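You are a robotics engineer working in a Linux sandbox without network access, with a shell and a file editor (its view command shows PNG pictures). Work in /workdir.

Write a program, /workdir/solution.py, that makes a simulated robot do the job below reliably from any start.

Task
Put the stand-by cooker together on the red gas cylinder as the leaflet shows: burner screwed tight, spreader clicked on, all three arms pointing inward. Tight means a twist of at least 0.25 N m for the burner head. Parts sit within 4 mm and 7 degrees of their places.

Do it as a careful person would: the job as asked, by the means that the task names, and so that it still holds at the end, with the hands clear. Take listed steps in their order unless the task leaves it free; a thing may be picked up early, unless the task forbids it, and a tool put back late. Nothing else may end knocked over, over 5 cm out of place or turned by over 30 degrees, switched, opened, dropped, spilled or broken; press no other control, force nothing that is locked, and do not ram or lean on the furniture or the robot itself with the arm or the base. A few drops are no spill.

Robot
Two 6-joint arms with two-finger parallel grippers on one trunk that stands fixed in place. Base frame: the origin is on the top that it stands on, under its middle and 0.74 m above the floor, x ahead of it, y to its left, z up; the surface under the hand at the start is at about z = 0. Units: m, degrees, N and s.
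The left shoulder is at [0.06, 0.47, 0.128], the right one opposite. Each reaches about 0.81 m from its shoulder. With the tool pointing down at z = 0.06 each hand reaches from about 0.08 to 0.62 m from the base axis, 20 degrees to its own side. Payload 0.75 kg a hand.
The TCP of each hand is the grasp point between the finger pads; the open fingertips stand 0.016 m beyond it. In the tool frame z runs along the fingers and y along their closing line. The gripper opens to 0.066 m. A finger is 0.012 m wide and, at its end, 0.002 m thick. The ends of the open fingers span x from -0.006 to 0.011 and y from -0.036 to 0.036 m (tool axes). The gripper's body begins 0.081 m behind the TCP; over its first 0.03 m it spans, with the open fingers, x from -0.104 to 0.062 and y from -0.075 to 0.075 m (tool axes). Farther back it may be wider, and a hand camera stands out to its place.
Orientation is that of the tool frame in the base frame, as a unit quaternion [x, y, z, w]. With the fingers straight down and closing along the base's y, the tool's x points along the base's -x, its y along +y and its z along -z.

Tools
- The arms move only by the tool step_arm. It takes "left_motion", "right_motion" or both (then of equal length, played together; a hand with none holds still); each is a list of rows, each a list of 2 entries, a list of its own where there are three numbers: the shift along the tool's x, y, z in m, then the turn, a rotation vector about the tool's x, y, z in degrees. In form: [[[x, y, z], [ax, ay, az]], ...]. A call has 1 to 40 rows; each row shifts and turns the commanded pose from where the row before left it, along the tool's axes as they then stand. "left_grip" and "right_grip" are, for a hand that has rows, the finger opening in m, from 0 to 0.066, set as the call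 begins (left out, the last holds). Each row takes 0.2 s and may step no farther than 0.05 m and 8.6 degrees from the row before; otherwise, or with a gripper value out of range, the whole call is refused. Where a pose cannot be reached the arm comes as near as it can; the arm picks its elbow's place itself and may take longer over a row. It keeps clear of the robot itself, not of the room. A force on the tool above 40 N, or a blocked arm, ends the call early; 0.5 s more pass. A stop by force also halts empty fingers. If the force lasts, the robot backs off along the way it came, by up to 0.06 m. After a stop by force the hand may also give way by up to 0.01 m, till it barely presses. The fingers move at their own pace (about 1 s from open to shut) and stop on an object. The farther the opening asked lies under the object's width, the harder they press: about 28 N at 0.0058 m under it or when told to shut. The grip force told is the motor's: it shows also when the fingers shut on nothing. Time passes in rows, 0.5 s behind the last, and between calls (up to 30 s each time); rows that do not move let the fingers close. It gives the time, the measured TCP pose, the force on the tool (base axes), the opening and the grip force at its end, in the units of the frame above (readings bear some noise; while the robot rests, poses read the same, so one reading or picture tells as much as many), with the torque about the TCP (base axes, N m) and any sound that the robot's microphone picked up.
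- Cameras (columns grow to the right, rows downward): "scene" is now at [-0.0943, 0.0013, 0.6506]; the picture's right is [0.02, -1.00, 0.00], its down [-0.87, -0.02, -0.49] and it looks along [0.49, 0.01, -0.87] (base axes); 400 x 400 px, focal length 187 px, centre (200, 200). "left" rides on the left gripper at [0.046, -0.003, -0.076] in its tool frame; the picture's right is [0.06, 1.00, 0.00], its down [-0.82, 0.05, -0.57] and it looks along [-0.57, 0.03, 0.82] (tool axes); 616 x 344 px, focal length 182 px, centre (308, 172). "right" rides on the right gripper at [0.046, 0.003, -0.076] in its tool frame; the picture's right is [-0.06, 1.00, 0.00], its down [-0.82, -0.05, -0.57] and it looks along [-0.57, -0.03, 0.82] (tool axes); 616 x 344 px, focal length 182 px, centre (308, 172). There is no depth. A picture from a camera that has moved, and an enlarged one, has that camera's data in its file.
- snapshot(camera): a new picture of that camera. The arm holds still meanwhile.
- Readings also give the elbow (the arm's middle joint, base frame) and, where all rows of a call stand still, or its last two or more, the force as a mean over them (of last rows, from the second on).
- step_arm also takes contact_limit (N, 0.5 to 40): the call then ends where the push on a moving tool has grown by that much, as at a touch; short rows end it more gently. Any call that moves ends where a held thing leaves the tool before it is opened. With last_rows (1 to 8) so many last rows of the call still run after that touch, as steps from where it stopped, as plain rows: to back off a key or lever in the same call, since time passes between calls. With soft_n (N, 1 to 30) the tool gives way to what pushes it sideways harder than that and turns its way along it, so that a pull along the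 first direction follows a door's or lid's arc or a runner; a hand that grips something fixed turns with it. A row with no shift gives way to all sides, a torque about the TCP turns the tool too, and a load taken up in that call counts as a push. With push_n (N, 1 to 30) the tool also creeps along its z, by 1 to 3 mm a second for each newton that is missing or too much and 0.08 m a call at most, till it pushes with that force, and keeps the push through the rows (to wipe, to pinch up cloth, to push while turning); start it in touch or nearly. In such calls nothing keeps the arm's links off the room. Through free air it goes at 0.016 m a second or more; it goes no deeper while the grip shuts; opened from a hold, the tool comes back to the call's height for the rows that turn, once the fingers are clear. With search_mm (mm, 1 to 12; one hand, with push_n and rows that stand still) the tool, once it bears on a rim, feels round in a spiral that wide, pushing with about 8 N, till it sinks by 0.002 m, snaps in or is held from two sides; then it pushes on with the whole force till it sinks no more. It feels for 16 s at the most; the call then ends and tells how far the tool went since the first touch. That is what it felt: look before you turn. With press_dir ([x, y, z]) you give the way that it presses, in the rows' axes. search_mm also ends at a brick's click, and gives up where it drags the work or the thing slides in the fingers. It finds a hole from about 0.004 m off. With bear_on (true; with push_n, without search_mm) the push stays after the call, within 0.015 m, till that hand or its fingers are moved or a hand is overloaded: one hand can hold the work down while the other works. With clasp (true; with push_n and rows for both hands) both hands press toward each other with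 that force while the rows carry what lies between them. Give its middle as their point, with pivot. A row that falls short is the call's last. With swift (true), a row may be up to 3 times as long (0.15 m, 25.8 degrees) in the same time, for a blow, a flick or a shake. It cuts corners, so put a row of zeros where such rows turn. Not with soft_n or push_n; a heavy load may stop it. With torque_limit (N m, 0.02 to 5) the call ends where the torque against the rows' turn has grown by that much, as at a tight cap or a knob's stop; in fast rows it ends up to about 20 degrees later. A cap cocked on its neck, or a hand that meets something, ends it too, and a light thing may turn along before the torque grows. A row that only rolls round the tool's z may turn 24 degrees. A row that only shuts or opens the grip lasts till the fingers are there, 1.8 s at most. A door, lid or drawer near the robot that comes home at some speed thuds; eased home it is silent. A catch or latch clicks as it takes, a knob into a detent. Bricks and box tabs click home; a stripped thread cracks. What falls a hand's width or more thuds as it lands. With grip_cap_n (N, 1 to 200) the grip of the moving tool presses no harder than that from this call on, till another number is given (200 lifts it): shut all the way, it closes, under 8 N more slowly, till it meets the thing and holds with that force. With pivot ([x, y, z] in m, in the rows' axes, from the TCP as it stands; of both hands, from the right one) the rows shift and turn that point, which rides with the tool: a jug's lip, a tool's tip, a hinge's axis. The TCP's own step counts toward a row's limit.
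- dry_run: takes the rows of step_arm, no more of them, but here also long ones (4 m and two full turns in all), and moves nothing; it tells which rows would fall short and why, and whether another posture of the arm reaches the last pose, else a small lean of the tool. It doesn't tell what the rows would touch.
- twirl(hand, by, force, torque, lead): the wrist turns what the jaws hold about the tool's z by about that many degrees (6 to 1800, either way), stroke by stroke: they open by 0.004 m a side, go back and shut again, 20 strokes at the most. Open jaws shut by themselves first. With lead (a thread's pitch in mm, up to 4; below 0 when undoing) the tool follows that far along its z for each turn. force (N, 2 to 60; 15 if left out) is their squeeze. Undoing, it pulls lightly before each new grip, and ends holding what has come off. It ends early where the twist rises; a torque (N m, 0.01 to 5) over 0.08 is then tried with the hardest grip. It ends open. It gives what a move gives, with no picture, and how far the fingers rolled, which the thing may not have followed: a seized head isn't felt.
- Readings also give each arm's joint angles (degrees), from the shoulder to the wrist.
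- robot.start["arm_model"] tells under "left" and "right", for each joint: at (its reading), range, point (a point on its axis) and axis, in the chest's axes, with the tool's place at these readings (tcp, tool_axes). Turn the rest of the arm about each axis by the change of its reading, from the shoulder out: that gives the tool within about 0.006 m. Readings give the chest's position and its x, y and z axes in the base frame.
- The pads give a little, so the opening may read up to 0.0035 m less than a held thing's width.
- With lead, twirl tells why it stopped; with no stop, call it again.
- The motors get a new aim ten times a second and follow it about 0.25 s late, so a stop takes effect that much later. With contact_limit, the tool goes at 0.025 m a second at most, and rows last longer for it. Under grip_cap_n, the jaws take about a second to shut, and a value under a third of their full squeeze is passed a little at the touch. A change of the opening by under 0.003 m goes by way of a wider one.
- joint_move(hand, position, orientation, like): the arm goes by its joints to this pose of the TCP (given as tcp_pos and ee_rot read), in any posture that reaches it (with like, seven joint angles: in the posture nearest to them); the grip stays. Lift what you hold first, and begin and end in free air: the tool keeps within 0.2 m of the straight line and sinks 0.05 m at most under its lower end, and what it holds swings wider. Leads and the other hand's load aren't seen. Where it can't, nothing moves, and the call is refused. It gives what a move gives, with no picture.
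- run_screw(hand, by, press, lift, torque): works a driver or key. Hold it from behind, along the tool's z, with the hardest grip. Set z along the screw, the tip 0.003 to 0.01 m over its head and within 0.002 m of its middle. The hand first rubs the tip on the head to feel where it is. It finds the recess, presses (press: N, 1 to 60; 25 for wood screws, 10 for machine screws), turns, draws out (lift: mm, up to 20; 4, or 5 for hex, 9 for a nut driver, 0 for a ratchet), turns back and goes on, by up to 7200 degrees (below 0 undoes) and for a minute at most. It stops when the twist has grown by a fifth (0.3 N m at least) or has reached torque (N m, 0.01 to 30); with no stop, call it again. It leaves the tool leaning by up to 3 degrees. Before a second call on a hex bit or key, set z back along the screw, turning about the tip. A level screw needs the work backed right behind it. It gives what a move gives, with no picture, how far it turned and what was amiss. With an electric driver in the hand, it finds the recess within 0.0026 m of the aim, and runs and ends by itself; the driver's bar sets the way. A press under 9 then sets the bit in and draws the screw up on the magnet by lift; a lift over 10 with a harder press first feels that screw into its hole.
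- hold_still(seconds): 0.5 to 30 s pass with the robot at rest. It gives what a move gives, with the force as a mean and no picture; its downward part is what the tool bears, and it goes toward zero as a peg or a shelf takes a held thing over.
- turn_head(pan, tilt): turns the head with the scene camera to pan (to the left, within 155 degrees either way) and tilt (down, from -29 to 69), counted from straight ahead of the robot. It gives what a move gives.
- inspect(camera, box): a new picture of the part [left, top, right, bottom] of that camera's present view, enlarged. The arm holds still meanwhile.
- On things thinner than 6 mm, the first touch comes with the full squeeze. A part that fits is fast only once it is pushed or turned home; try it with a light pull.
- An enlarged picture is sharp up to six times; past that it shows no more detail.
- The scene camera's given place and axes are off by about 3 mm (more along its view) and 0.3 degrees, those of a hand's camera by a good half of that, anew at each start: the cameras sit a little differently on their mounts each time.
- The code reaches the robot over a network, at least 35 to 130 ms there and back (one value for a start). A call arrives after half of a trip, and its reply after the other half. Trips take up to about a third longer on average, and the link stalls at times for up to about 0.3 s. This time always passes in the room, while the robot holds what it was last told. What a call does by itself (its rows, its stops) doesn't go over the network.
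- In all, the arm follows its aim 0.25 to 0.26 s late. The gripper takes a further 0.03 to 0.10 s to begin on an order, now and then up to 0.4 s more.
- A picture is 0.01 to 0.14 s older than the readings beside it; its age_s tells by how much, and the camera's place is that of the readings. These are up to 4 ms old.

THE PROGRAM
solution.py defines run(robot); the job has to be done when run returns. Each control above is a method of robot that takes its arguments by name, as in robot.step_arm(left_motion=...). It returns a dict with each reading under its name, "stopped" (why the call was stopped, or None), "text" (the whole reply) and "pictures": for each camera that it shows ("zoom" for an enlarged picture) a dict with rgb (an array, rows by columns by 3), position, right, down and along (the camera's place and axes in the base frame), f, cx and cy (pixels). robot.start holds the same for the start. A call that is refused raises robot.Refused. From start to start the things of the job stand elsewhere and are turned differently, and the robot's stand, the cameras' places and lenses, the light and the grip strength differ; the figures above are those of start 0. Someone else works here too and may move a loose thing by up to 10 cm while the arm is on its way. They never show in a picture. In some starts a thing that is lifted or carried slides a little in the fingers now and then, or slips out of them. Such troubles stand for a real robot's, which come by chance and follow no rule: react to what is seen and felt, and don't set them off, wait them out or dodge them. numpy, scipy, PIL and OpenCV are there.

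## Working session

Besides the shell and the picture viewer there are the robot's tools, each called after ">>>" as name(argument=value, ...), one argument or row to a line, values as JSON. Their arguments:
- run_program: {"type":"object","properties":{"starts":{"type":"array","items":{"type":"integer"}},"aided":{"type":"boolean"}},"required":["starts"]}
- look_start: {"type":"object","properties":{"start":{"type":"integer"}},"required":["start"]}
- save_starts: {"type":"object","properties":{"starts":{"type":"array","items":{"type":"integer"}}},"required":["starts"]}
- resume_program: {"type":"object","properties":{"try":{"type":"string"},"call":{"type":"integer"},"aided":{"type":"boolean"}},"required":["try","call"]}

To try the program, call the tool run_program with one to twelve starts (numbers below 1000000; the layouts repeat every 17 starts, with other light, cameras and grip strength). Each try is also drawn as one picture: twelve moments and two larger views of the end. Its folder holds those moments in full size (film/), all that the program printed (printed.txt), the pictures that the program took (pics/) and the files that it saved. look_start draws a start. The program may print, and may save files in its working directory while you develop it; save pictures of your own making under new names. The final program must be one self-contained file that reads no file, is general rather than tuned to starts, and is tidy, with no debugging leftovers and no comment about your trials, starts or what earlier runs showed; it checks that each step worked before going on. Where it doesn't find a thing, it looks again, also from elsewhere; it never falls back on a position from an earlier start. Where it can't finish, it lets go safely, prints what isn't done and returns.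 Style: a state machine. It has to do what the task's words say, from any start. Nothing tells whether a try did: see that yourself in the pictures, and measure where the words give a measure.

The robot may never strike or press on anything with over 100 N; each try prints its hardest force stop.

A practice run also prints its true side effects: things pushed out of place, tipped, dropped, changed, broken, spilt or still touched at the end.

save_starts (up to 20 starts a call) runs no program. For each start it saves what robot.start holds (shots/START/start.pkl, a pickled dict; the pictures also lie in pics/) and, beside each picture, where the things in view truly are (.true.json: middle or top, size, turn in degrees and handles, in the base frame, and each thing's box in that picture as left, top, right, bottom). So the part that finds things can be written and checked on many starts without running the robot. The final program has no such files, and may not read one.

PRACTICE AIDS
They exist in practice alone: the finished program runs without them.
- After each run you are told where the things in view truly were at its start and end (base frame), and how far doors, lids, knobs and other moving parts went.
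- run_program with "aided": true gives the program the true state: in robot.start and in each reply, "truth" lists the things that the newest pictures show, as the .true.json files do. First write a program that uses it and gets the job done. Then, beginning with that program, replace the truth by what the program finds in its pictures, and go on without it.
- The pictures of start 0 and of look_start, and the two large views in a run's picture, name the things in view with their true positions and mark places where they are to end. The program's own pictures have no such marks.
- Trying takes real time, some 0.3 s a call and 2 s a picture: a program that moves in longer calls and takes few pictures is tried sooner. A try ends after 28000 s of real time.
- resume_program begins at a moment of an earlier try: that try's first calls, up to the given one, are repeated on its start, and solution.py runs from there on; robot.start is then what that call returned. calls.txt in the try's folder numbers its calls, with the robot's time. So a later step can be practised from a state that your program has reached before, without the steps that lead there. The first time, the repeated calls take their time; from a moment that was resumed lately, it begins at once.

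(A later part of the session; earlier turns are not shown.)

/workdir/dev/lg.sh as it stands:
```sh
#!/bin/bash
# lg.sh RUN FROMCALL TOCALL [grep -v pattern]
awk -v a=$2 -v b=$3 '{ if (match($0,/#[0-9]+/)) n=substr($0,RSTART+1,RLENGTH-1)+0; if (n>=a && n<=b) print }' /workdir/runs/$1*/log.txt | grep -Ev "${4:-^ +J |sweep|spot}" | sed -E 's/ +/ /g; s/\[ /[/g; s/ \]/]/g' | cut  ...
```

View /tmp/g.png

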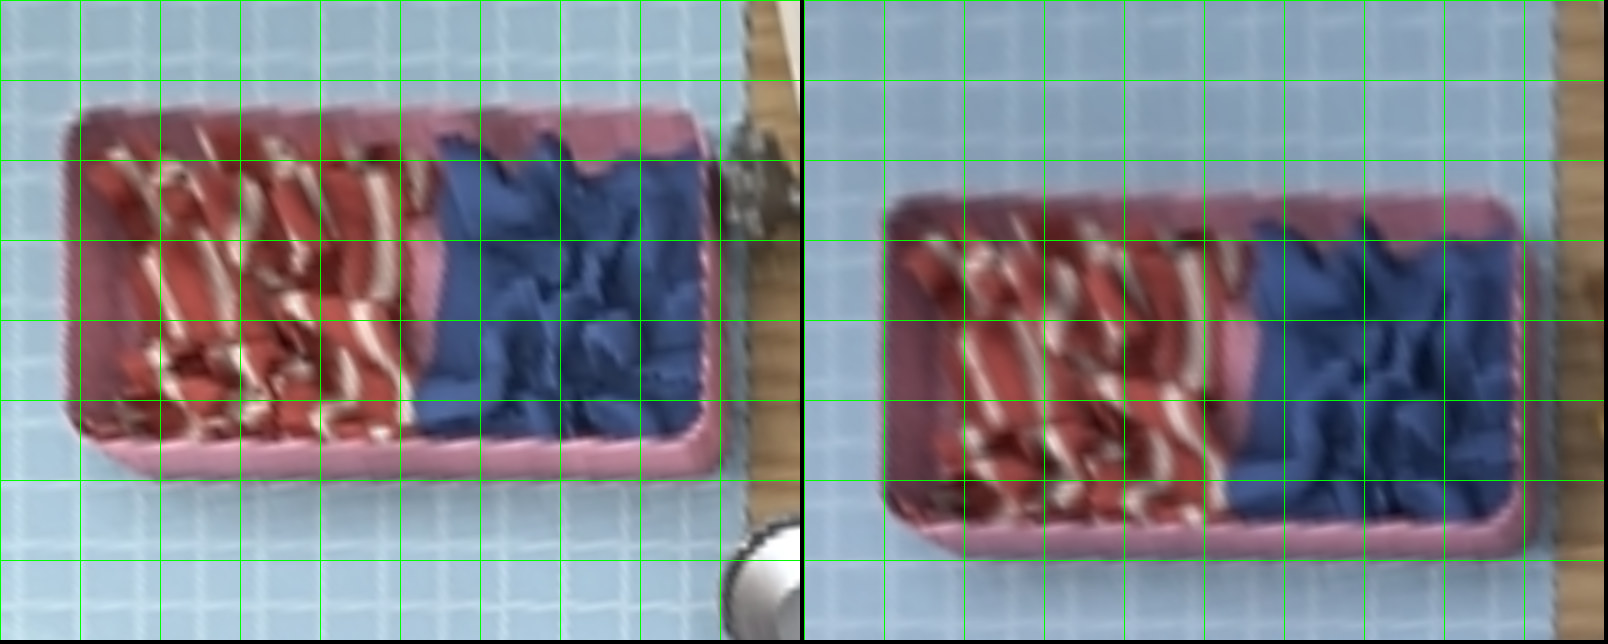

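```bash
cd /workdir/dev; W=200 ./lg.sh 031_start226 166 371 'sweep|spot| J ' | grep -E 'step|refine|sight|SWIV' | sed -E 's/ l step/ s/; s/\{.torque_limit.: 0.2\}/TL/; s/\{.left_grip.: /G/; s/stopped in row ([0-9]+).*/STOP\1/; s/t=[0-9]+ //; s/F=\[[^]]*\] //; s/ w=.*STOP/ STOP/; s/ w=[0-9.]+ *$//; s/refine \[.cyli (\[[^]]*\]).*/R\1/' | awk '/ s4 /{printf "%s ", $(NF-1); next} {print}' | cut -c1-200 | head -110
```

```text
 #167 s18 G0.066} p=[336.5 112.1 454.4] tw=0.02 r=84.7
 sight cylinder [379.8 55.4 -0.5 -0.7 -0.2 1.6] moved [0.2 -0.8 -0.5] v042
 #169 s19 p=[372. 56.4 275.] tw=0.05 r=79.0
 #170 s10 p=[376.5 54. 226.] tw=0.01 r=79.1
 R[-0.4 0. 1.2 -0.1 0.1 -0.2]
 #172 s6 p=[377.6 57.3 217.6] tw=0.03 r=79.4
 R[-0.5 0.1 -0. -0. 0.1 -0.2]
 #174 s1 G0} p=[377.5 57.6 217.8] tw=0.05 r=79.6
 #175 s26 TL p=[380.1 60.3 216.8] tw=0.02 r=-83.7
 #176 s1 G0.066} p=[379.3 61.7 213.9] tw=0.04 r=-83.9
 #177 s28 p=[380.5 57.3 211.6] tw=-0.04 r=79.5
 R[-0.3 -0.3 0.3 -0.1 0.1 -0.1]
 #179 s6 p=[377.8 60.2 212.3] tw=-0.04 r=80.1
 #180 s1 G0} p=[377.5 59.1 214.6] tw=-0.02 r=80.0
 #181 s26 TL p=[379. 59.1 213.2] tw=0.00 r=-83.0
 #182 s1 G0.066} p=[379.4 59.3 213.2] tw=0.00 r=-82.9
 #183 s28 p=[376.5 61. 214.] tw=0.01 r=80.1
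 R[-0.1 0.2 -0.1 -0.1 -0. -0.1]
 #185 s6 p=[379.1 60. 216.] tw=-0.07 r=80.4
 #186 s1 G0} p=[379.9 59.1 216.1] tw=0.06 r=80.6
 #187 s26 TL p=[376.5 58.7 215.1] tw=0.09 r=-81.7
 #188 s1 G0.066} p=[377.9 58.7 214.6] tw=0.01 r=-82.3
 #189 s27 p=[380.8 59.6 213.1] tw=-0.04 r=80.2
 R[-1.2 0.7 -0.1 -0. -0. -0.2]
 #191 s6 p=[376. 59.5 217.9] tw=0.01 r=80.3
 #192 s1 G0} p=[376.3 59. 218.] tw=-0.06 r=80.4
 #193 s26 TL p=[378.4 60.8 217.2] tw=0.04 r=-82.4
 #194 s1 G0.066} p=[378.4 60.8 217.1] tw=0.01 r=-82.9
 #195 s27 p=[375.7 58.7 217.2] tw=-0.01 r=80.1
 R[0.2 -0.3 0.2 -0. -0. -0.1]
 #197 s5 p=[376. 58.6 217.2] tw=-0.02 r=80.2
 #198 s1 G0} p=[376.3 58.4 217.1] tw=0.06 r=80.6
 #199 s26 TL p=[378.3 61.2 216.] tw=0.16 r=-82.0
 #200 s1 G0.066} p=[378.6 61.7 214.3] tw=0.01 r=-83.2
 #201 s27 p=[376.3 57.7 212.5] tw=-0.03 r=79.5
 R[-0.5 0.2 -0.2 0. 0.1 -0.1]
 #203 s5 p=[377.1 59.5 214.7] tw=-0.02 r=80.3
 #204 s1 G0} p=[377.3 59.2 214.7] tw=0.01 r=80.7
 #205 s26 TL p=[377.3 59.8 213.6] tw=0.16 r=-81.8
 #206 s1 G0.066} p=[377. 60.7 212.4] tw=-0.00 r=-82.3
 #207 s27 p=[377.2 58.5 211.6] tw=-0.01 r=80.3
 R[-0. -0.1 0.1 0. -0. 0.1]
 #209 s5 p=[377.1 60. 213.5] tw=-0.02 r=79.9
 #210 s1 G0} p=[376.8 59.7 215.1] tw=-0.03 r=79.9
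 #211 s26 TL p=[377.3 60.1 213.7] tw=0.14 r=-82.6
 #212 s1 G0.066} p=[378.8 60.9 212.8] tw=0.01 r=-83.3
 #213 s27 p=[375.6 59.1 210.4] tw=-0.02 r=79.6
 R[-0. 0.5 0. -0.1 -0. -0.]
 #215 s6 p=[376.2 59.3 212.9] tw=0.01 r=80.2
 #216 s1 G0} p=[376.5 58.8 213.] tw=0.07 r=80.9
 #217 s26 TL p=[376.2 59.2 212.9] tw=-0.11 r=62.2 STOP4
tw=0.16 tw=0.18 tw=0.08 tw=0.11 tw=0.07 tw=0.11 tw=0.13 tw=0.18 tw=-0.06 tw=0.12 tw=0.10 tw=0.17 tw=-0.04 tw=0.07  #232 s1 G0.066} p=[378.9 59.6 212.1] tw=-0.02 r=34.4
 #233 s7 p=[377.1 60.2 221.8] tw=-0.03 r=54.4
 R[2.9 0.8 -0.6 0.1 0. -1.5]
 #235 s8 p=[379. 58.5 219.] tw=-0.00 r=80.5
 #236 s1 G0} p=[378.8 59.3 218.8] tw=-0.01 r=80.6
 #237 s26 TL p=[378.7 59.5 218.7] tw=-0.05 r=76.0 STOP3
tw=0.18 tw=0.04 tw=0.16 tw=-0.04 tw=0.05 tw=-0.09 tw=0.18 tw=0.01 tw=-0.00 tw=0.01 tw=0.18 tw=0.16 tw=0.19 tw=0.20  #252 s1 G0.066} p=[382.5 60.3 218.6] tw=0.03 r=48.6
 #253 s5 p=[382.3 59.9 221.2] tw=-0.05 r=53.0
 R[2.1 1.6 -0.4 0. 0.2 -1.6]
 #255 s8 p=[383. 59.8 218.1] tw=0.00 r=79.5
 #256 s1 G0} p=[382.7 60.2 218.1] tw=0.06 r=79.9
 #257 s26 TL p=[383.3 61.7 218.2] tw=-0.09 r=31.0 STOP8
tw=0.04 tw=0.12 tw=0.18 tw=0.17 tw=0.07 tw=0.17 tw=0.14 tw=0.14 tw=0.20 tw=0.20 tw=0.23 tw=0.11 tw=0.16 tw=0.07  #272 s1 G0.066} p=[385.7 62. 216.3] tw=0.03 r=3.1
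 #273 s12 p=[383.8 62.8 221.4] tw=-0.04 r=53.8
 R[1.8 0. -0.6 -0.1 -0.1 -1.1]
 #275 s8 p=[384.5 61.3 218.6] tw=0.00 r=79.7
 #276 s1 G0} p=[384.6 61.1 218.7] tw=-0.01 r=80.3
 #277 s26 TL p=[386.4 61.3 219.] tw=-0.13 r=52.6 STOP7
tw=0.12 tw=0.15 tw=-0.04 tw=0.14 tw=-0.04 tw=0.13 tw=0.15 tw=0.11 tw=0.17 tw=0.13 tw=0.06 tw=0.18 tw=0.09 tw=0.21  #292 s1 G0.066} p=[388.5 60.7 218.9] tw=0.02 r=25.5
 #293 s8 p=[389.2 63.9 222.3] tw=0.04 r=53.8
 R[1.7 -0.3 0.9 -0.1 0.3 -0.9]
 #295 s8 p=[386.9 61.3 219.] tw=0.01 r=79.6
 #296 s1 G0} p=[387.3 60.8 219.1] tw=0.08 r=79.9
 #297 s26 TL p=[387.2 61.1 219.2] tw=-0.04 r=69.1 STOP4
tw=0.14 tw=0.10 tw=0.08 tw=0.18 tw=0.20 tw=0.09 tw=-0.02 tw=-0.04 tw=0.22 tw=0.17 tw=-0.01 tw=0.08 tw=0.14 tw=0.10  #312 s1 G0.066} p=[388.4 62.2 218.9] tw=-0.00 r=41.2
 #313 s6 p=[387.8 62.2 220.2] tw=0.00 r=52.0
 R[2.1 0.9 -0.5 0.1 -0.4 -1.9]
 #315 s8 p=[387.1 61. 214.7] tw=0.02 r=78.8
 #316 s1 G0} p=[387.3 60.7 214.9] tw=0.07 r=79.1
 #317 s26 TL p=[388.1 61.7 214.5] tw=-0.17 r=57.1 STOP6
tw=0.08 tw=0.17 tw=0.03 tw=0.06 tw=0.16 tw=0.17 tw=0.14 tw=0.15 tw=-0.03 tw=0.12 tw=0.18 tw=0.09 tw=0.18 tw=0.16  #332 s1 G0.066} p=[390.9 62.8 213.4] tw=-0.01 r=30.1
 #333 s8 p=[390.9 65.2 213.9] tw=-0.02 r=53.2
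 R[2. 0.5 0.2 -0.1 -0. -1.3]
 #335 s8 p=[391.1 62. 213.] tw=-0.06 r=79.1
 #336 s1 G0} p=[391.6 62.2 213.] tw=0.02 r=79.0
 #337 s26 TL p=[391.5 62.1 213.] tw=-0.07 r=76.9 STOP3
tw=0.19 tw=0.09 tw=0.14 tw=0.16 tw=0.11 tw=-0.00 tw=-0.01 tw=0.17 tw=0.12 tw=0.09 tw=0.19 tw=0.09 tw=0.14 tw=0.07  #352 s1 G0.066} p=[395. 61.4 211.6] tw=0.00 r=50.0
 #353 s5 p=[395.4 62.2 213.5] tw=-0.00 r=52.4
 R[2.7 1. 0.3 -0. 0.1 -2.1]
 #355 s8 p=[394. 62.9 213.9] tw=0.04 r=78.4
 #356 s1 G0} p=[394.1 62.7 214.] tw=-0.01 r=78.5
 #357 s26 TL p=[394.8 62.9 214.1] tw=-0.03 r=61.0 STOP5
tw=0.19 tw=0.26 tw=0.27 tw=0.29 tw=0.31 tw=0.30 tw=0.35 tw=0.46 tw=0.45 tw=0.56  #368 s1 G0.066} p=[397.5 62.1 213.3] tw=-0.03 r=41.2
 #369 s9 p=[389.5 61. 262.6] tw=-0.02 r=39.8
 SWIVEL [1. -0.2 0.3 0. -0.1 -0.8]
 sight cylinder [397.2 59.6 -0.3 -1.2 -0.2 -13.8] moved [5.1 0. -0.5] v059
```

```bash
cd /workdir/dev; ls; wc -l p*.py; cat p10_geom.py p20_shape.py
```

```text
all.py
base.py
build.sh
e1.py
e2.py
e3.py
e4.py
e5.py
ed.py
h0.py
lg.sh
mates.py
mont.py
old
p10_geom.py
p20_shape.py
p30_parts.py
p40_fit.py
p50_kin.py
p60_hand.py
p70_plan.py
p80_scene.py
p90_moves.py
p95_job.py
pm.py
snap.py
t1.py
t2.py
t_det.py
t_det2.py
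t_det3.py
t_det4.py
t_plan.py
t_rand.py
t_reach.py
t_tray.py
t_tune.py
t_tune2.py
t_tune3.py
tp.sh
util.py
vs.py
x0.py
x1.py
x2.py
x3.py
x4.py
x5.py
xlog.py
xres.py
   97 p10_geom.py
  174 p20_shape.py
   79 p30_parts.py
  312 p40_fit.py
   60 p50_kin.py
  252 p60_hand.py
   81 p70_plan.py
  359 p80_scene.py
  154 p90_moves.py
  398 p95_job.py
   13 pm.py
 1979 total
"""Puts the stand-by gas cooker together: wind shield, burner head, flame spreader, three arms.

The program is a state machine (see Job).  Parts and hands are located by fitting the outlines of
their shapes to the edges in the pictures of the three cameras.  Lengths are in metres.
"""
import heapq
import itertools
import re
from collections import Counter, namedtuple

import cv2
import numpy as np
from scipy.optimize import least_squares
from scipy.spatial import ConvexHull
from scipy.spatial.transform import Rotation

MM = 0.001
DEG = np.pi / 180
UP = np.array([0.0, 0.0, 1.0])


# ---------------------------------------------------------------------------- poses

def pose(p=(0, 0, 0), rotvec=(0, 0, 0)):
    T = np.eye(4)
    T[:3, :3] = cv2.Rodrigues(np.array(rotvec, float))[0]
    T[:3, 3] = p
    return T


def shift(x=0.0, y=0.0, z=0.0):
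    return pose((x, y, z))


def turn(axis, degrees):
    return pose(rotvec=np.eye(3)['xyz'.index(axis)] * degrees * DEG)


def inv(T):
    U = np.eye(4)
    U[:3, :3] = T[:3, :3].T
    U[:3, 3] = -T[:3, :3].T @ T[:3, 3]
    return U


def apply(T, points):
    return np.asarray(points) @ T[:3, :3].T + T[:3, 3]


def rotvec(T):
    return Rotation.from_matrix(T[:3, :3]).as_rotvec()


def unit(v):
    return v / (np.linalg.norm(v, axis=-1, keepdims=True) + 1e-12)


def dot(a, b):
    return (a * b).sum(-1)


def angle(a, b):
    return np.arccos(np.clip(dot(unit(a), unit(b)), -1, 1)) / DEG


def heading(v):
    return np.arctan2(v[1], v[0]) / DEG


def wrap(degrees, period=360):
    return (degrees + period / 2) % period - period / 2


def aligning(a, b):
    """The least rotation that takes direction a to direction b."""
    axis = np.cross(a, b)
    if np.linalg.norm(axis) < 1e-9:
        axis = np.cross(a, [0.6, 0.8, 0.1])
    return pose(rotvec=unit(axis) * angle(a, b) * DEG)


def about(point, T):
    """The rotation T, made about a point."""
    return pose(point) @ T @ pose(-np.asarray(point))


def gap(A, B):
    """Distance and angle (degrees) between two poses."""
    return np.linalg.norm(A[:3, 3] - B[:3, 3]), np.linalg.norm(rotvec(inv(A) @ B)) / DEG


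def between(A, B, share):
    T = A @ pose(rotvec=rotvec(inv(A) @ B) * share)
    T[:3, 3] = A[:3, 3] + share * (B[:3, 3] - A[:3, 3])
    return T


# ---------------------------------------------------------------------------- shapes

# The way in which the colour changes on stepping from the background onto a part.
ANY, RED, DARK, BRASS, GREY = (0, 0, 0), (0.8, -0.5, -0.3), (-0.6, -0.6, -0.6), (0.3, 0.4, -0.85), (-0.85, -0.1, 0.5)
# Hues, as the ranges of log(red / green) and log(green / blue).
GREY_HUE, BRASS_HUE = ((-0.2, 0.25), (-0.15, 0.19)), ((0.0, 0.5), (0.45, 2.0))


class Shape:
    """A solid, kept as triangles (what it hides), sharp edges and turned faces (its outline) and blocks."""

    def __init__(self, hue=None):
        self.hue = hue
        self.triangles = np.zeros((0, 3, 3))
        self.edges = np.zeros((0, 17))  # point, tangent, two face normals, tone, convex, weight
        self.turned = []
        self.blocks = []

    def block(self, z0, z1, a=0.0, b=0.0, r=0.0, T=np.eye(4), wall=np.inf):
        """Adds room (mm) to keep out of: a box of half sides a and b, grown by r round its z; solid, or just a wall."""
        self.blocks.append((T @ shift(z=(z0 + z1) / 2 * MM), np.array([a, b, (z1 - z0) / 2]) * MM, r * MM, wall * MM))
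        return self

    @property
    def corners(self):
        return self.triangles.reshape(-1, 3)

    @property
    def middle(self):
        return (self.corners.min(0) + self.corners.max(0)) / 2

    @property
    def skin(self):
        """Points spread over the solid's edges."""
        return self.edges[np.unique(np.round(self.edges[:, :3] / 0.012), axis=0, return_index=True)[1], :3]

    def add(self, other, T):
        """Adds another shape at a pose."""
        self.triangles = np.vstack([self.triangles, apply(T, other.triangles)])
        e = other.edges
        self._add_edges(T, e[:, :3], e[:, 3:6], e[:, 6:9], e[:, 9:12], e[:, 12:15], e[:, 15:16], e[:, 16:])
        self.turned += [(T @ place, *rest) for place, *rest in other.turned]
        self.blocks += [(T @ place, *rest) for place, *rest in other.blocks]
        return self

    def _add_edges(self, T, points, tangents, n1, n2, tone, convex, weight):
        R, rows = T[:3, :3].T, np.ones((len(points), 1))
        self.edges = np.vstack([self.edges, np.hstack([
            apply(T, points), rows * tangents @ R, rows * n1 @ R, rows * n2 @ R,
            rows * tone, rows * convex, rows * weight])])

    def _add_line(self, T, a, b, n1, n2, tone, convex, weight, step):
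        count = max(1, round(np.linalg.norm(b - a) / (step * MM)))
        s = (np.arange(count)[:, None] + 1) / (count + 1)
        self._add_edges(T, a + s * (b - a), unit(b - a), n1, n2, tone, convex, weight)

    def _add_quads(self, T, a, b, c, d):
        quads = apply(T, np.stack([a, b, c, d], -2).reshape(-1, 4, 3))
        self.triangles = np.vstack([self.triangles, quads[:, [0, 1, 2]], quads[:, [0, 2, 3]]])

    def lathe(self, profile, tone, T=np.eye(4), step=1.5, weight=1.0, sides=24):
        """Adds a turned solid.  The profile (radius, height in mm) has the solid on its left."""
        profile = np.array(profile, float) * MM
        along = unit(np.diff(profile, axis=0))
        normals = along[:, ::-1] * [1, -1]

        def swept(rz, phi):
            return np.stack([rz[0] * np.cos(phi), rz[0] * np.sin(phi), rz[1] + 0 * phi], -1)

        rings = np.array([swept(p, np.linspace(0, 2 * np.pi, sides + 1)) for p in profile])
        self._add_quads(T, rings[:-1, :-1], rings[:-1, 1:], rings[1:, 1:], rings[1:, :-1])
        first, last = normals.copy(), normals.copy()
        for i in range(1, len(profile) - 1):
            if angle(normals[i - 1], normals[i]) < 25:
                last[i - 1] = first[i] = unit(normals[i - 1] + normals[i])
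                continue
            phi = np.linspace(0, 2 * np.pi, max(20, int(2 * np.pi * profile[i, 0] / (step * MM))), endpoint=False)
            self._add_edges(T, swept(profile[i], phi), swept((1, 0), phi + np.pi / 2), swept(normals[i - 1], phi),
                            swept(normals[i], phi), tone, along[i] @ normals[i - 1] < 0, weight)
        samples = []
        for i in range(len(along)):
            count = max(1, round(np.linalg.norm(profile[i + 1] - profile[i]) / (0.05 * step * MM)))
            s = (np.arange(count)[:, None] + 0.5) / count
            samples.append(np.hstack([profile[i] * (1 - s) + profile[i + 1] * s, first[i] * (1 - s) + last[i] * s]))
        self.turned.append((T, np.vstack(samples), tone, weight, step * MM))
        return self

    def prism(self, polygon, z0, z1, tone, T=np.eye(4), step=1.5, weight=1.0, caps=(0, 1), lid=None):
        """Adds a polygon (mm; solid on its left, seen whole from its first corner) drawn out along z.

        caps tells which ends have edges; a lid (a second polygon) makes the far end a ring."""
        low, high = (np.c_[polygon, np.full(len(polygon), z)] * MM for z in (z0, z1))
        low2, high2 = np.roll(low, -1, 0), np.roll(high, -1, 0)
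        self._add_quads(T, low, low2, high2, high)
        if lid is None:
            for ring, ring2 in ((low, low2), (high, high2)):
                self._add_quads(T, ring, ring2, 0 * ring + ring[0], 0 * ring + ring[0])
        elif len(lid):
            inner = np.c_[lid, np.full(len(lid), z1)] * MM
            self._add_quads(T, high, high2, np.roll(inner, -1, 0), inner)
        along = unit(low2 - low)
        normals = np.cross(along, UP)

        for i in range(len(polygon)):
            if angle(normals[i - 1], normals[i]) > 25:
                self._add_line(T, low[i], high[i], normals[i - 1], normals[i], tone, along[i] @ normals[i - 1] < 0, weight, step)
            if 0 in caps:
                self._add_line(T, low[i], low2[i], normals[i], -UP, tone, True, weight, step)
            if 1 in caps:
                self._add_line(T, high[i], high2[i], normals[i], UP, tone, True, weight, step)
        return self

    def hull(self, corners, tone, step=1.5, weight=1.0):
        """Adds the convex solid round some corners (mm)."""
        hull = ConvexHull(np.array(corners, float) * MM)
        self.triangles = np.vstack([self.triangles, hull.points[hull.simplices]])
        for i, neighbours in enumerate(hull.neighbors):
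            for k, j in enumerate(neighbours):
                n1, n2 = hull.equations[[i, j], :3]
                if i < j and angle(n1, n2) > 25 and weight:
                    a, b = hull.points[np.delete(hull.simplices[i], k)]
                    self._add_line(np.eye(4), a, b, n1, n2, tone, True, weight, step)
        return self

    def outline(self, eye):
        """The edges that face an eye: points, normals of their sight planes, tones and weights."""
        points, tangents, n1, n2, tones = (self.edges[:, k:k + 3] for k in range(0, 15, 3))
        convex, sight = self.edges[:, 15] > 0, unit(eye - points)
        front1, front2 = dot(n1, sight) > 0, dot(n2, sight) > 0
        planes = unit(np.cross(tangents, sight))
        planes *= np.where(dot(planes, n1 + n2) < 0, -1, 1)[:, None]
        rim = front1 != front2
        rows = [np.hstack([points, planes, tones * rim[:, None], self.edges[:, 16:] * np.where(rim, 1, 0.6)[:, None]])
                [np.where(convex, front1 | front2, front1 & front2)]]
        for T, samples, tone, weight, step in self.turned:
            x, y, z = apply(inv(T), eye)
            r, h, nr, nz = samples.T
            cos = (nr * r + nz * (h - z)) / (np.maximum(nr, 1e-9) * np.hypot(x, y) + 1e-12)
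            r, h, nr, nz, cos = np.vstack([samples.T, cos])[:, (np.abs(cos) < 1) & (nr > 0.01)]
            half = np.arccos(cos)
            strides = np.sqrt(np.diff(r) ** 2 + np.diff(h) ** 2 + (np.diff(half) * r[1:]) ** 2)
            spaced = np.nonzero(np.diff(np.round(np.cumsum(np.minimum(strides / step, 1)))))[0]
            r, h, nr, nz, half = (values[spaced] for values in (r, h, nr, nz, half))
            for side in (-1, 1):
                phi = np.arctan2(y, x) + side * half
                c, s, ones = np.cos(phi), np.sin(phi), np.ones((len(phi), 1))
                rows.append(np.hstack([apply(T, np.c_[r * c, r * s, h]), unit(np.c_[nr * c, nr * s, nz]) @ T[:3, :3].T,
                                       ones * tone, ones * weight]))
        rows = np.vstack(rows)
        return rows[rows[:, 9] > 0]


def rectangle(a, b):
    return [(-a, -b), (a, -b), (a, b), (-a, b)]


def hidden(points, triangles, margin=2 * MM):
    """Which points lie behind a triangle; both are in the frame of a camera."""
    triangles = triangles[triangles[:, :, 2].min(1) > 0.005]
    flat = (triangles[:, :, :2] / triangles[:, :, 2:]).astype(np.float32)
    spots = (points[:, :2] / points[:, 2:]).astype(np.float32)
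    low, high = flat.min(1), flat.max(1)
    i, j = np.nonzero((spots[:, :1] >= low[:, 0]) & (spots[:, :1] <= high[:, 0])
                      & (spots[:, 1:] >= low[:, 1]) & (spots[:, 1:] <= high[:, 1]))
    arms = flat[j] - spots[i, None]
    areas = arms[:, [1, 2, 0], 0] * arms[:, [2, 0, 1], 1] - arms[:, [1, 2, 0], 1] * arms[:, [2, 0, 1], 0]
    total = areas.sum(1, keepdims=True)
    shares = areas / np.where(np.abs(total) < 1e-12, np.nan, total)
    covers = (shares > -1e-4).all(1) & (dot(shares, 1 / triangles[j, :, 2]) * (points[i, 2] - margin) > 1)
    result = np.zeros(len(points), bool)
    result[i[covers]] = True
    return result
```

```bash
cd /workdir/dev; cat p30_*.py p40_*.py
```

```text
def make_cylinder():
    body = [(56, 14.4), (68, 17.8), (77.5, 22.1), (85.8, 25.9), (89.6, 33.1), (91, 42), (90.7, 85), (88.9, 96.4),
            (84.4, 104.5), (77.5, 111.4), (68.2, 117.5), (55.9, 121.6), (41.4, 124.9), (24, 126.8), (0, 127.5)]
    s = Shape().lathe(body, RED, step=2.5, weight=0.5, sides=32)
    s.lathe([(12, 126), (12, 158), (0, 158)], ANY, sides=12).lathe([(4.6, 158), (4.3, 178), (0, 178)], ANY, sides=8)
    return s.block(0, 102, r=90).block(0, 115, r=78).block(0, 126, r=56).block(0, 154, r=58).block(0, 178, r=12)


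def make_socket():
    s = Shape().prism(rectangle(8.2, 7), 116, 158, RED, caps=(1,), lid=rectangle(5.5, 4.5)).block(100, 158, 8, 7)
    return s.prism(rectangle(5.5, 4.5)[::-1], 157, 158, ANY, caps=(1,), lid=(), weight=1.5)


def make_shield():
    profile = [(6, 0), (28.5, 0), (56, 19), (56, 33), (54, 33), (54, 20), (28, 2), (6, 2), (6, 0)]
    return Shape(GREY_HUE).lathe(profile, GREY, step=2.5, sides=32).block(0, 12, r=42).block(10, 33, r=56, wall=4)


def make_head():
    profile = [(0, 0), (9.7, 0), (9.7, 25), (26, 37), (26, 57), (4, 57), (4, 63), (0, 63)]
    return Shape(GREY_HUE).lathe(profile, GREY).block(0, 63, r=4).block(0, 30, r=12).block(30, 57, r=24)


def make_spreader():
    s = Shape(BRASS_HUE).lathe([(0, 0), (20.4, 0), (20.4, 8.7)], BRASS, weight=0.5).block(0, 12, r=22)
    return s.lathe([(0, 8.7), (21.9, 8.7), (21.9, 11.6), (0, 11.6)], BRASS)


def make_arm():
    """A pot support arm: its foot at the origin, its bar along x."""
    profile = [(5, 94.5), (12.5, 101.3), (42, 106), (42, 115), (-1.7, 115), (-5, 111.7), (-5, 0), (5, 0)]
    s = Shape(GREY_HUE).prism(profile, -4, 4, DARK, turn('x', 90))
    return s.block(0, 115, 5, 4).block(103, 115, 23.5, 4, T=shift(18.5 * MM))


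def make_holder():
    T = shift(14 * MM)
    s = Shape().prism(rectangle(45.7, 85.7), 0, 12, ANY, T, step=4, weight=0.5).block(0, 12, 45, 85, T=T)
    for y in (-55, 0, 55):
        T = shift(y=y * MM)
        s.prism(rectangle(11, 10), 12, 51, ANY, T, step=2.5, weight=0.5, caps=(1,), lid=rectangle(5.5, 4.5))
        s.block(0, 51, 11, 10, T=T)
    return s


def make_leaflet():
    """The leaflet's printed face, leaning back from its foot; other leaflets may stand beside it."""
    T = turn('y', 20)
    return Shape().prism(rectangle(0.5, 210), 0, 282, ANY, T, step=8).block(0, 290, 100, 700, T=T @ shift(0.1))


def make_stand():
    """The robot's own fixed parts: the head's pole and the arms' bases."""
    s = Shape().block(0, 700, r=30).block(0, 70, r=50)
    for y in (-0.47, 0.47):
        s.block(0, 150, r=60, T=shift(0.06, y)).block(0, 20, r=95, T=shift(0.06, y))
    return s


def make_fingers(width):
    s = Shape()
    tip = [(-2.2, 0.3, 1.3, 16.5), (7.9, 0.3, 1.3, 16.5), (19.4, 2.8, 21.4, -37), (-18.4, 3.9, 21.4, -37)]
    root = [(20, 4, 26, -36), (-19, 4, 23, -37), (27, 5, 29, -42), (27, 5, 29, -52), (-26, 5, 29, -52), (20, 6, 27, -72), (-20, 6, 27, -72)]
    for side, (corners, weight) in itertools.product((-1, 1), ((tip, 1), (root, 0))):
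        s.hull([(x, side * (y + width / 2 / MM), z) for x, *ys, z in corners for y in ys], DARK, 1.0, weight)
    s.edges = s.edges[s.edges[:, 2] > -30 * MM]
    return s


def hand_balls(width):
    """Balls (x, y, z, radius) in the tool's frame that take in the fingers, the gripper and its cameras."""
    levels = [(16, -3, 8, 2), (3, -7, 11, 6), (-10, -10, 14, 11), (-23, -14, 17, 16), (-37, -19, 20, 23), (-50, -26, 27, 29), (-68, -20, 20, 27)]
    fingers = [(x, side * (width / 2 / MM + y), z, 0) for z, x0, x1, thick in levels
               for x in (x0, (x0 + x1) / 2, x1) for y in (thick / 6, thick) for side in (-1, 1)]
    rail = [(0, y, -92, 21) for y in range(-60, 61, 20)]
    cameras = [(50, 0, -84, 14), (30, 0, -88, 10), (-80, -12, -120, 25), (-80, 12, -120, 25), (-45, 0, -130, 22)]
    return np.array(fingers + rail + cameras + [(0, 0, z, 36) for z in (-120, -145, -170, -200)]) * MM


# ---------------------------------------------------------------------------- fitting shapes to pictures

class Body:
    """Something with an uncertain pose T in the frame of its parent; doubt is in mm and degrees."""

    def __init__(self, shape, T, doubt=None, parent=None):
        self.shape, self.parent = shape, parent
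        self.expect(T, doubt)

    def expect(self, T, doubt=None):
        self.T, self.prior = T.copy(), T.copy()
        self.doubt = None
        if doubt is not None:
            shifts, turns = (np.maximum(np.ones(3) * d, 1e-3) for d in doubt)
            self.doubt = np.r_[shifts * MM, turns * DEG]
        return self

    def place(self, T, parent=...):
        """Puts the body at a pose in the base frame, if told so with a new parent."""
        if parent is not ...:
            self.parent = parent
        self.expect(T if self.parent is None else inv(self.parent.world) @ T)

    @property
    def world(self):
        return self.T if self.parent is None else self.parent.world @ self.T

    @property
    def chain(self):
        return [self] + ([] if self.parent is None else self.parent.chain)

    @property
    def surprise(self):
        """The pose's departure from the expected one, in standard deviations."""
        D = inv(self.prior) @ self.T
        return np.r_[D[:3, 3], rotvec(D)] / self.doubt


def camera_pose(picture):
    T = pose(picture['position'])
    T[:3, :3] = Rotation.from_matrix(np.stack([picture[k] for k in ('right', 'down', 'along')], 1)).as_matrix()
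    return T


def sample(image, pixels):
    """The image's values at pixel positions of any shape."""
    flat = (pixels.reshape(-1, 2) - 0.5).astype(np.float32)
    padded = np.vstack([flat, np.zeros((-len(flat) % 256, 2), np.float32)]).reshape(-1, 256, 2)
    values = cv2.remap(image, padded, None, cv2.INTER_LINEAR, borderMode=cv2.BORDER_CONSTANT)
    return values.reshape(len(padded) * 256, -1)[:len(flat)].reshape(pixels.shape[:-1] + (-1,))


class View:
    """A picture, and the body that carried its camera."""

    def __init__(self, picture, carrier, mount):
        self.rgb, self.f = picture['rgb'], picture['f']
        self.centre = np.array([picture['cx'], picture['cy']])
        self.size = np.array(self.rgb.shape[1::-1])
        self.carrier, self.mount = carrier, mount
        self._slopes = {}

    @property
    def camera(self):
        return self.carrier.world @ self.mount

    def reduced(self, scale):
        rgb = cv2.resize(self.rgb, None, fx=scale, fy=scale, interpolation=cv2.INTER_AREA)
        cx, cy = self.centre * scale
        return View(dict(rgb=rgb, f=self.f * scale, cx=cx, cy=cy), self.carrier, self.mount)

    def pixels(self, local):
        return self.centre + self.f * local[..., :2] / np.maximum(local[..., 2:], 1e-3)

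    def project(self, points):
        return self.pixels(apply(inv(self.camera), points))

    def holds(self, pixels, border=3):
        return ((pixels > border) & (pixels < self.size - border)).all(-1)

    def on_plane(self, pixels, height):
        """Where the sight lines through pixels meet a level plane."""
        C = self.camera
        rays = np.concatenate([(pixels - self.centre) / self.f, np.ones_like(pixels[..., :1])], -1) @ C[:3, :3].T
        return C[:3, 3] + rays * (height - C[2, 3]) / np.minimum(rays[..., 2:], -1e-3)

    def contrast(self, pixels, normals, tones, blur=1.0):
        """How clear an edge with these normals is at these pixels: (0 to 1, steepness)."""
        if blur not in self._slopes:
            smooth = cv2.GaussianBlur(self.rgb.astype(np.float32), (0, 0), blur)
            self._slopes[blur] = (cv2.Sobel(smooth, -1, 1, 0, scale=blur / 8), cv2.Sobel(smooth, -1, 0, 1, scale=blur / 8),
                                  cv2.GaussianBlur(smooth.mean(2), (0, 0), 2 * blur))
        gx, gy, light = (sample(image, pixels) for image in self._slopes[blur])
        nx, ny = normals[..., :1].astype(np.float32), normals[..., 1:].astype(np.float32)
        across = gx * nx + gy * ny
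        steep = np.sqrt(dot(across, across))
        along = gx * ny - gy * nx
        clear = np.maximum(steep - 1.5 * np.sqrt(dot(along, along)) - 0.4, 0) / (light[..., 0] + 30)
        agrees = np.clip(1 - 2 * dot(across, tones.astype(np.float32)) / (steep + 1e-6), 0.3, 1)
        return agrees * clear / (clear + 0.03), steep

    def outline(self, body, others=(), border=-40):
        """The rows of a body's outline that this camera sees, with other bodies in the way."""
        to_camera = inv(self.camera)
        rows = body.shape.outline(apply(inv(body.world), self.camera[:3, 3]))
        local = apply(to_camera @ body.world, rows[:, :3])
        seen = (local[:, 2] > 0.01) & self.holds(self.pixels(local), border)
        for other in {body, *others}:
            if other.shape is not None and seen.any():
                seen[seen] = ~hidden(local[seen], apply(to_camera @ other.world, other.shape.triangles))
        return rows[seen]

    def marks(self, T, rows):
        """Pixels, pixel normals and depths of outline rows when their body is at T."""
        T = inv(self.camera) @ T
        local = apply(T, rows[:, :3])
        return self.pixels(local), unit((rows[:, 3:6] @ T[:3, :3].T)[:, :2]), local[:, 2]

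    def edges_near(self, pixels, normals, tones, reach):
        """Up to four edges across each mark: their offsets along its normal and their clearness."""
        stride = max(1.0, reach / 12)
        offsets = np.arange(-np.ceil(reach / stride) - 1, np.ceil(reach / stride) + 2) * stride
        clear, steep = self.contrast(pixels[:, None] + offsets[:, None] * normals[:, None], normals[:, None],
                                     tones[:, None], 1.0 if stride < 1.6 else 2.0)
        before, here, after = steep[:, :-2], steep[:, 1:-1], steep[:, 2:]
        clear = clear[:, 1:-1] * (here > before) * (here >= after) * self.holds(pixels)[:, None]
        peaks = offsets[1:-1] + stride * np.clip((after - before) / (2 * (2 * here - before - after) + 1e-6), -1, 1)
        best = np.argsort(-clear * np.exp(-(peaks / reach) ** 2), axis=1)[:, :4]
        return np.take_along_axis(peaks, best, 1), np.take_along_axis(clear, best, 1)

    def match(self, body, others=(), slack=0.5 * MM):
        """The share of a body's visible outline that lies on edges; a little outline counts for less."""
        rows = self.outline(body, others)
        pixels, normals, depth = self.marks(body.world, rows)
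        weights = rows[:, 9] * self.holds(pixels)
        if weights.sum() < 5:
            return 0.0
        width = np.hypot(0.9, slack * self.f / depth)[:, None]
        offsets, clear = self.edges_near(pixels, normals, rows[:, 6:9], max(3.0, 2 * width.max()))
        return (np.minimum(2 * clear, 1) * np.exp(-0.5 * (offsets / width) ** 2)).max(1) @ weights / max(weights.sum(), 50)

    def tint(self, hue):
        """How well each pixel has a hue."""
        red, green, blue = np.moveaxis(np.log(cv2.GaussianBlur(self.rgb, (0, 0), 1).astype(np.float32) + 8), 2, 0)
        return np.prod([np.clip(0.5 + np.minimum(value - low, high - value) / 0.12, 0, 1)
                        for value, (low, high) in zip((red - green, green - blue), hue)], axis=0)

    def cover(self, body, nearer_than=np.inf):
        """The pixels that a body covers."""
        mask, local = np.zeros(self.rgb.shape[:2], np.uint8), apply(inv(self.camera) @ body.world, body.shape.triangles)
        depths = local[:, :, 2]
        for triangle in self.pixels(local[(depths.min(1) > 0.005) & (depths.max(1) < nearer_than)]).astype(np.int32):
            cv2.fillConvexPoly(mask, triangle, 1)
        return mask

    def likeness(self, body, others=()):
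        """The match of a body's outline, weighed by how its hue stands out from what is round it."""
        match = self.match(body, others)
        if not body.shape.hue or not match:
            return match
        depth = apply(inv(self.camera) @ body.world, body.shape.middle)[2]
        inside = self.cover(body)
        away = cv2.distanceTransform(1 - inside, cv2.DIST_L2, 3) * depth / self.f
        outside = (away > 2 * MM) & (away < 10 * MM)
        for other in others:
            inside = inside & (1 - self.cover(other, depth))
            outside = outside & (1 - self.cover(other))
        tint = self.tint(body.shape.hue)
        within, without = ((tint * mask).sum() / (mask.sum() + 20) for mask in (inside, outside))
        return match * (0.5 + 0.7 * min(within / 0.75, 1) - 0.4 * without)


def fit(sightings, others=(), spreads=(4, 2, 1, 0.5), trust=1.0):
    """Moves the uncertain bodies and camera carriers till outlines lie on edges.

    sightings are (view, body) pairs; spreads tell, round by round, how far off (mm) an edge may be."""
    free = list(dict.fromkeys(b for view, body in sightings for b in body.chain + view.carrier.chain if b.doubt is not None))
    others = [*others, *(body for _, body in sightings)]
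    for spread in spreads:
        found = []
        for view, body in sightings:
            rows = view.outline(body, others)
            if len(rows) < 5:
                continue
            pixels, normals, depth = view.marks(body.world, rows)
            scale = MM * view.f / depth
            width = np.hypot(0.8, spread * scale)
            offsets, clear = view.edges_near(pixels, normals, rows[:, 6:9], max(3.0, 2.5 * np.median(width)))
            found.append((view, body, rows, normals, dot(pixels, normals)[:, None] + offsets, clear, width, np.hypot(1.0, 0.3 * scale)))
        for _ in range(4):
            doubts = np.concatenate([b.doubt for b in free])
            H, g = np.diag(doubts ** -2.0), -np.concatenate([b.surprise for b in free]) / doubts
            for view, body, rows, normals, targets, clear, width, noise in found:
                C, points = view.camera, apply(body.world, rows[:, :3])
                local = apply(inv(C), points)
                misses = targets - dot(view.pixels(local), normals)[:, None]
                votes = clear * np.exp(-0.5 * (misses / width[:, None]) ** 2)
                votes /= votes.sum(1, keepdims=True) + 0.2
                slope = np.c_[normals, -dot(normals, local[:, :2]) / local[:, 2]] * view.f / local[:, 2:] @ C[:3, :3].T
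                J = np.zeros((len(rows), len(g)))
                for k, b in enumerate(free):
                    sign = (b in body.chain) - (b in view.carrier.chain)
                    if sign:
                        W = b.world
                        J[:, 6 * k:6 * k + 6] = sign * np.c_[slope @ W[:3, :3], np.cross(points - W[:3, 3], slope) @ W[:3, :3]]
                weights = trust * rows[:, 9] / (noise * np.maximum(noise, width))
                H += J.T @ (J * (weights * votes.sum(1))[:, None])
                g += J.T @ (weights * dot(votes, misses))
            step = np.linalg.solve(H, g).reshape(-1, 6)
            for b, d in zip(free, step):
                b.T = b.T @ pose(d[:3], d[3:])


# ---------------------------------------------------------------------------- searching in pictures

class Sieve:
    """A reduced picture's edges, sorted by their direction, for trying an outline at very many poses."""

    WAYS = 16

    def __init__(self, view, pixels_apart):
        self.view, self.maps = view.reduced(min(1.0, 2.0 / pixels_apart)), {}

    def _map(self, tone):
        if tone not in self.maps:
            pixels = np.moveaxis(np.indices(self.view.size), 0, -1) + 0.5
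            ways = np.arange(self.WAYS) * 2 * np.pi / self.WAYS
            clear = np.array([self.view.contrast(pixels, np.array([np.cos(a), np.sin(a)]), np.array(tone))[0] for a in ways])
            clutter = cv2.GaussianBlur(clear.mean(0), (0, 0), 4)
            self.maps[tone] = np.pad(clear - clutter, ((0, 0), (1, 1), (1, 1)))
        return self.maps[tone]

    def scores(self, T, rows, shifts, marks=80):
        """How well outline rows lie on edges when their body, at T, is shifted by each of some shifts."""
        rows = rows[np.linspace(0, len(rows) - 1, min(marks, len(rows))).astype(int)]
        to_camera = inv(self.view.camera)
        normals = self.view.marks(T, rows)[1]
        ways = np.round(np.arctan2(normals[:, 1], normals[:, 0]) / (2 * np.pi) * self.WAYS).astype(int) % self.WAYS
        points, shifts = apply(to_camera @ T, rows[:, :3]), shifts @ to_camera[:3, :3].T
        scale = self.view.f / np.maximum(points[:, 2:] + shifts[:, 2], 0.01)
        u, v = (np.clip((points[:, k, None] + shifts[:, k]) * scale + self.view.centre[k] + 1, 0, self.view.size[k] + 1).astype(int)
                for k in (0, 1))
        return sum(row[9] * self._map(tuple(row[6:9]))[ways[i], u[i], v[i]] for i, row in enumerate(rows)) / rows[:, 9].sum()


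def leaders(scores, places, apart, count):
    """Indices of the best scores whose places lie apart."""
    chosen, scores = [], np.array(scores)
    while len(chosen) < count and scores.max() > 0:
        chosen.append(scores.argmax())
        scores[np.linalg.norm(places - places[chosen[-1]], axis=1) < apart] = 0
    return chosen


def grid(*ranges):
    """All combinations of values within +-reach at a step, for (reach, step) pairs."""
    values = [np.arange(-round(reach / step), round(reach / step) + 1) * step for reach, step in ranges]
    return np.stack(np.meshgrid(*values), -1).reshape(-1, len(ranges))


def sweep(view, shape, poses, shifts, step, doubt, others=(), count=6):
    """Tries a shape at some poses, each shifted by each of the shifts (a step apart).

    Gives the best few as (likeness, fitted body), the best first."""
    local = apply(inv(view.camera) @ pose(apply(poses[0], shape.middle)), shifts)
    wide = np.ptp(shifts, axis=0).max() > 0.2
    if wide:
        seen = (local[:, 2] > 0.02) & view.holds(view.pixels(local), -10)
        shifts, local = shifts[seen], local[seen]
    if not len(shifts):
        return []
    depth = max(np.median(local[:, 2]), 0.06)
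    sieve = Sieve(view, step * view.f / depth)
    scores = np.zeros((len(poses), len(shifts)))
    cells = np.unique(np.round(wide * (shifts - shifts.mean(0)) / (0.4 * depth)), axis=0, return_inverse=True)[1].ravel()
    for cell in range(cells.max() + 1):
        middle = shifts[cells == cell].mean(0)
        for k, T in enumerate(poses):
            rows = view.outline(Body(shape, pose(middle) @ T), () if wide else others, -400 if wide else -40)
            if len(rows) > 10:
                scores[k, cells == cell] = sieve.scores(pose(middle) @ T, rows, shifts[cells == cell] - middle)
    if shape.hue and wide:
        tint = cv2.GaussianBlur(sieve.view.tint(shape.hue), (0, 0), 0.01 * sieve.view.f / depth)
        scores *= 0.4 + sample(tint, sieve.view.pixels(local))[:, 0]
    k, i = np.unravel_index(np.argsort(-scores, axis=None)[:4000], scores.shape)
    marks = np.array([apply(T, shape.middle + np.diag(shape.corners.max(0) - shape.middle)) for T in poses])[k] + shifts[i, None]
    results = []
    for j in leaders(scores[k, i], marks.reshape(len(k), -1), 5 * step, count):
        body = Body(shape, pose(shifts[i[j]]) @ poses[k[j]], doubt)
        fit([(view, body)], others, (0.7 * step / MM, 0.4 * step / MM, 0.2 * step / MM))
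        results.append((view.likeness(body, others), body))
    return sorted(results, key=lambda result: -result[0])


def orient(view, body, others=(), reach=8.0):
    """Finds how a hand's camera is truly turned, to within reach degrees, from a body that it sees."""
    hand, C, rows = view.carrier, view.camera, view.outline(body, others)
    if len(rows) < 20:
        return 0.0
    sight = C @ aligning(UP, apply(inv(C) @ body.world, rows[:, :3].mean(0)))
    swings = grid((reach, 0.8), (reach, 0.8), (0.6 * reach, 1.6))
    turned = [sight @ pose(rotvec=swing * DEG) @ inv(sight) for swing in swings]
    sieve = Sieve(view, 0.8 * DEG * view.f)
    scores = [sieve.scores(T @ body.world, rows, np.zeros((1, 3)))[0] for T in turned]
    start, doubt, body.doubt, results = hand.T, body.doubt, None, []
    for i in leaders(scores, swings * [1, 1, 0.5], 1.6, 4):
        hand.T = inv(turned[i]) @ start
        fit([(view, body)], others, (5, 3, 2, 1.5, 1, 0.5))
        results.append((view.match(body, others), hand.T))
    body.doubt = doubt
    score, hand.T = max(results, key=lambda result: result[0], default=(0.0, start))
    return score
```

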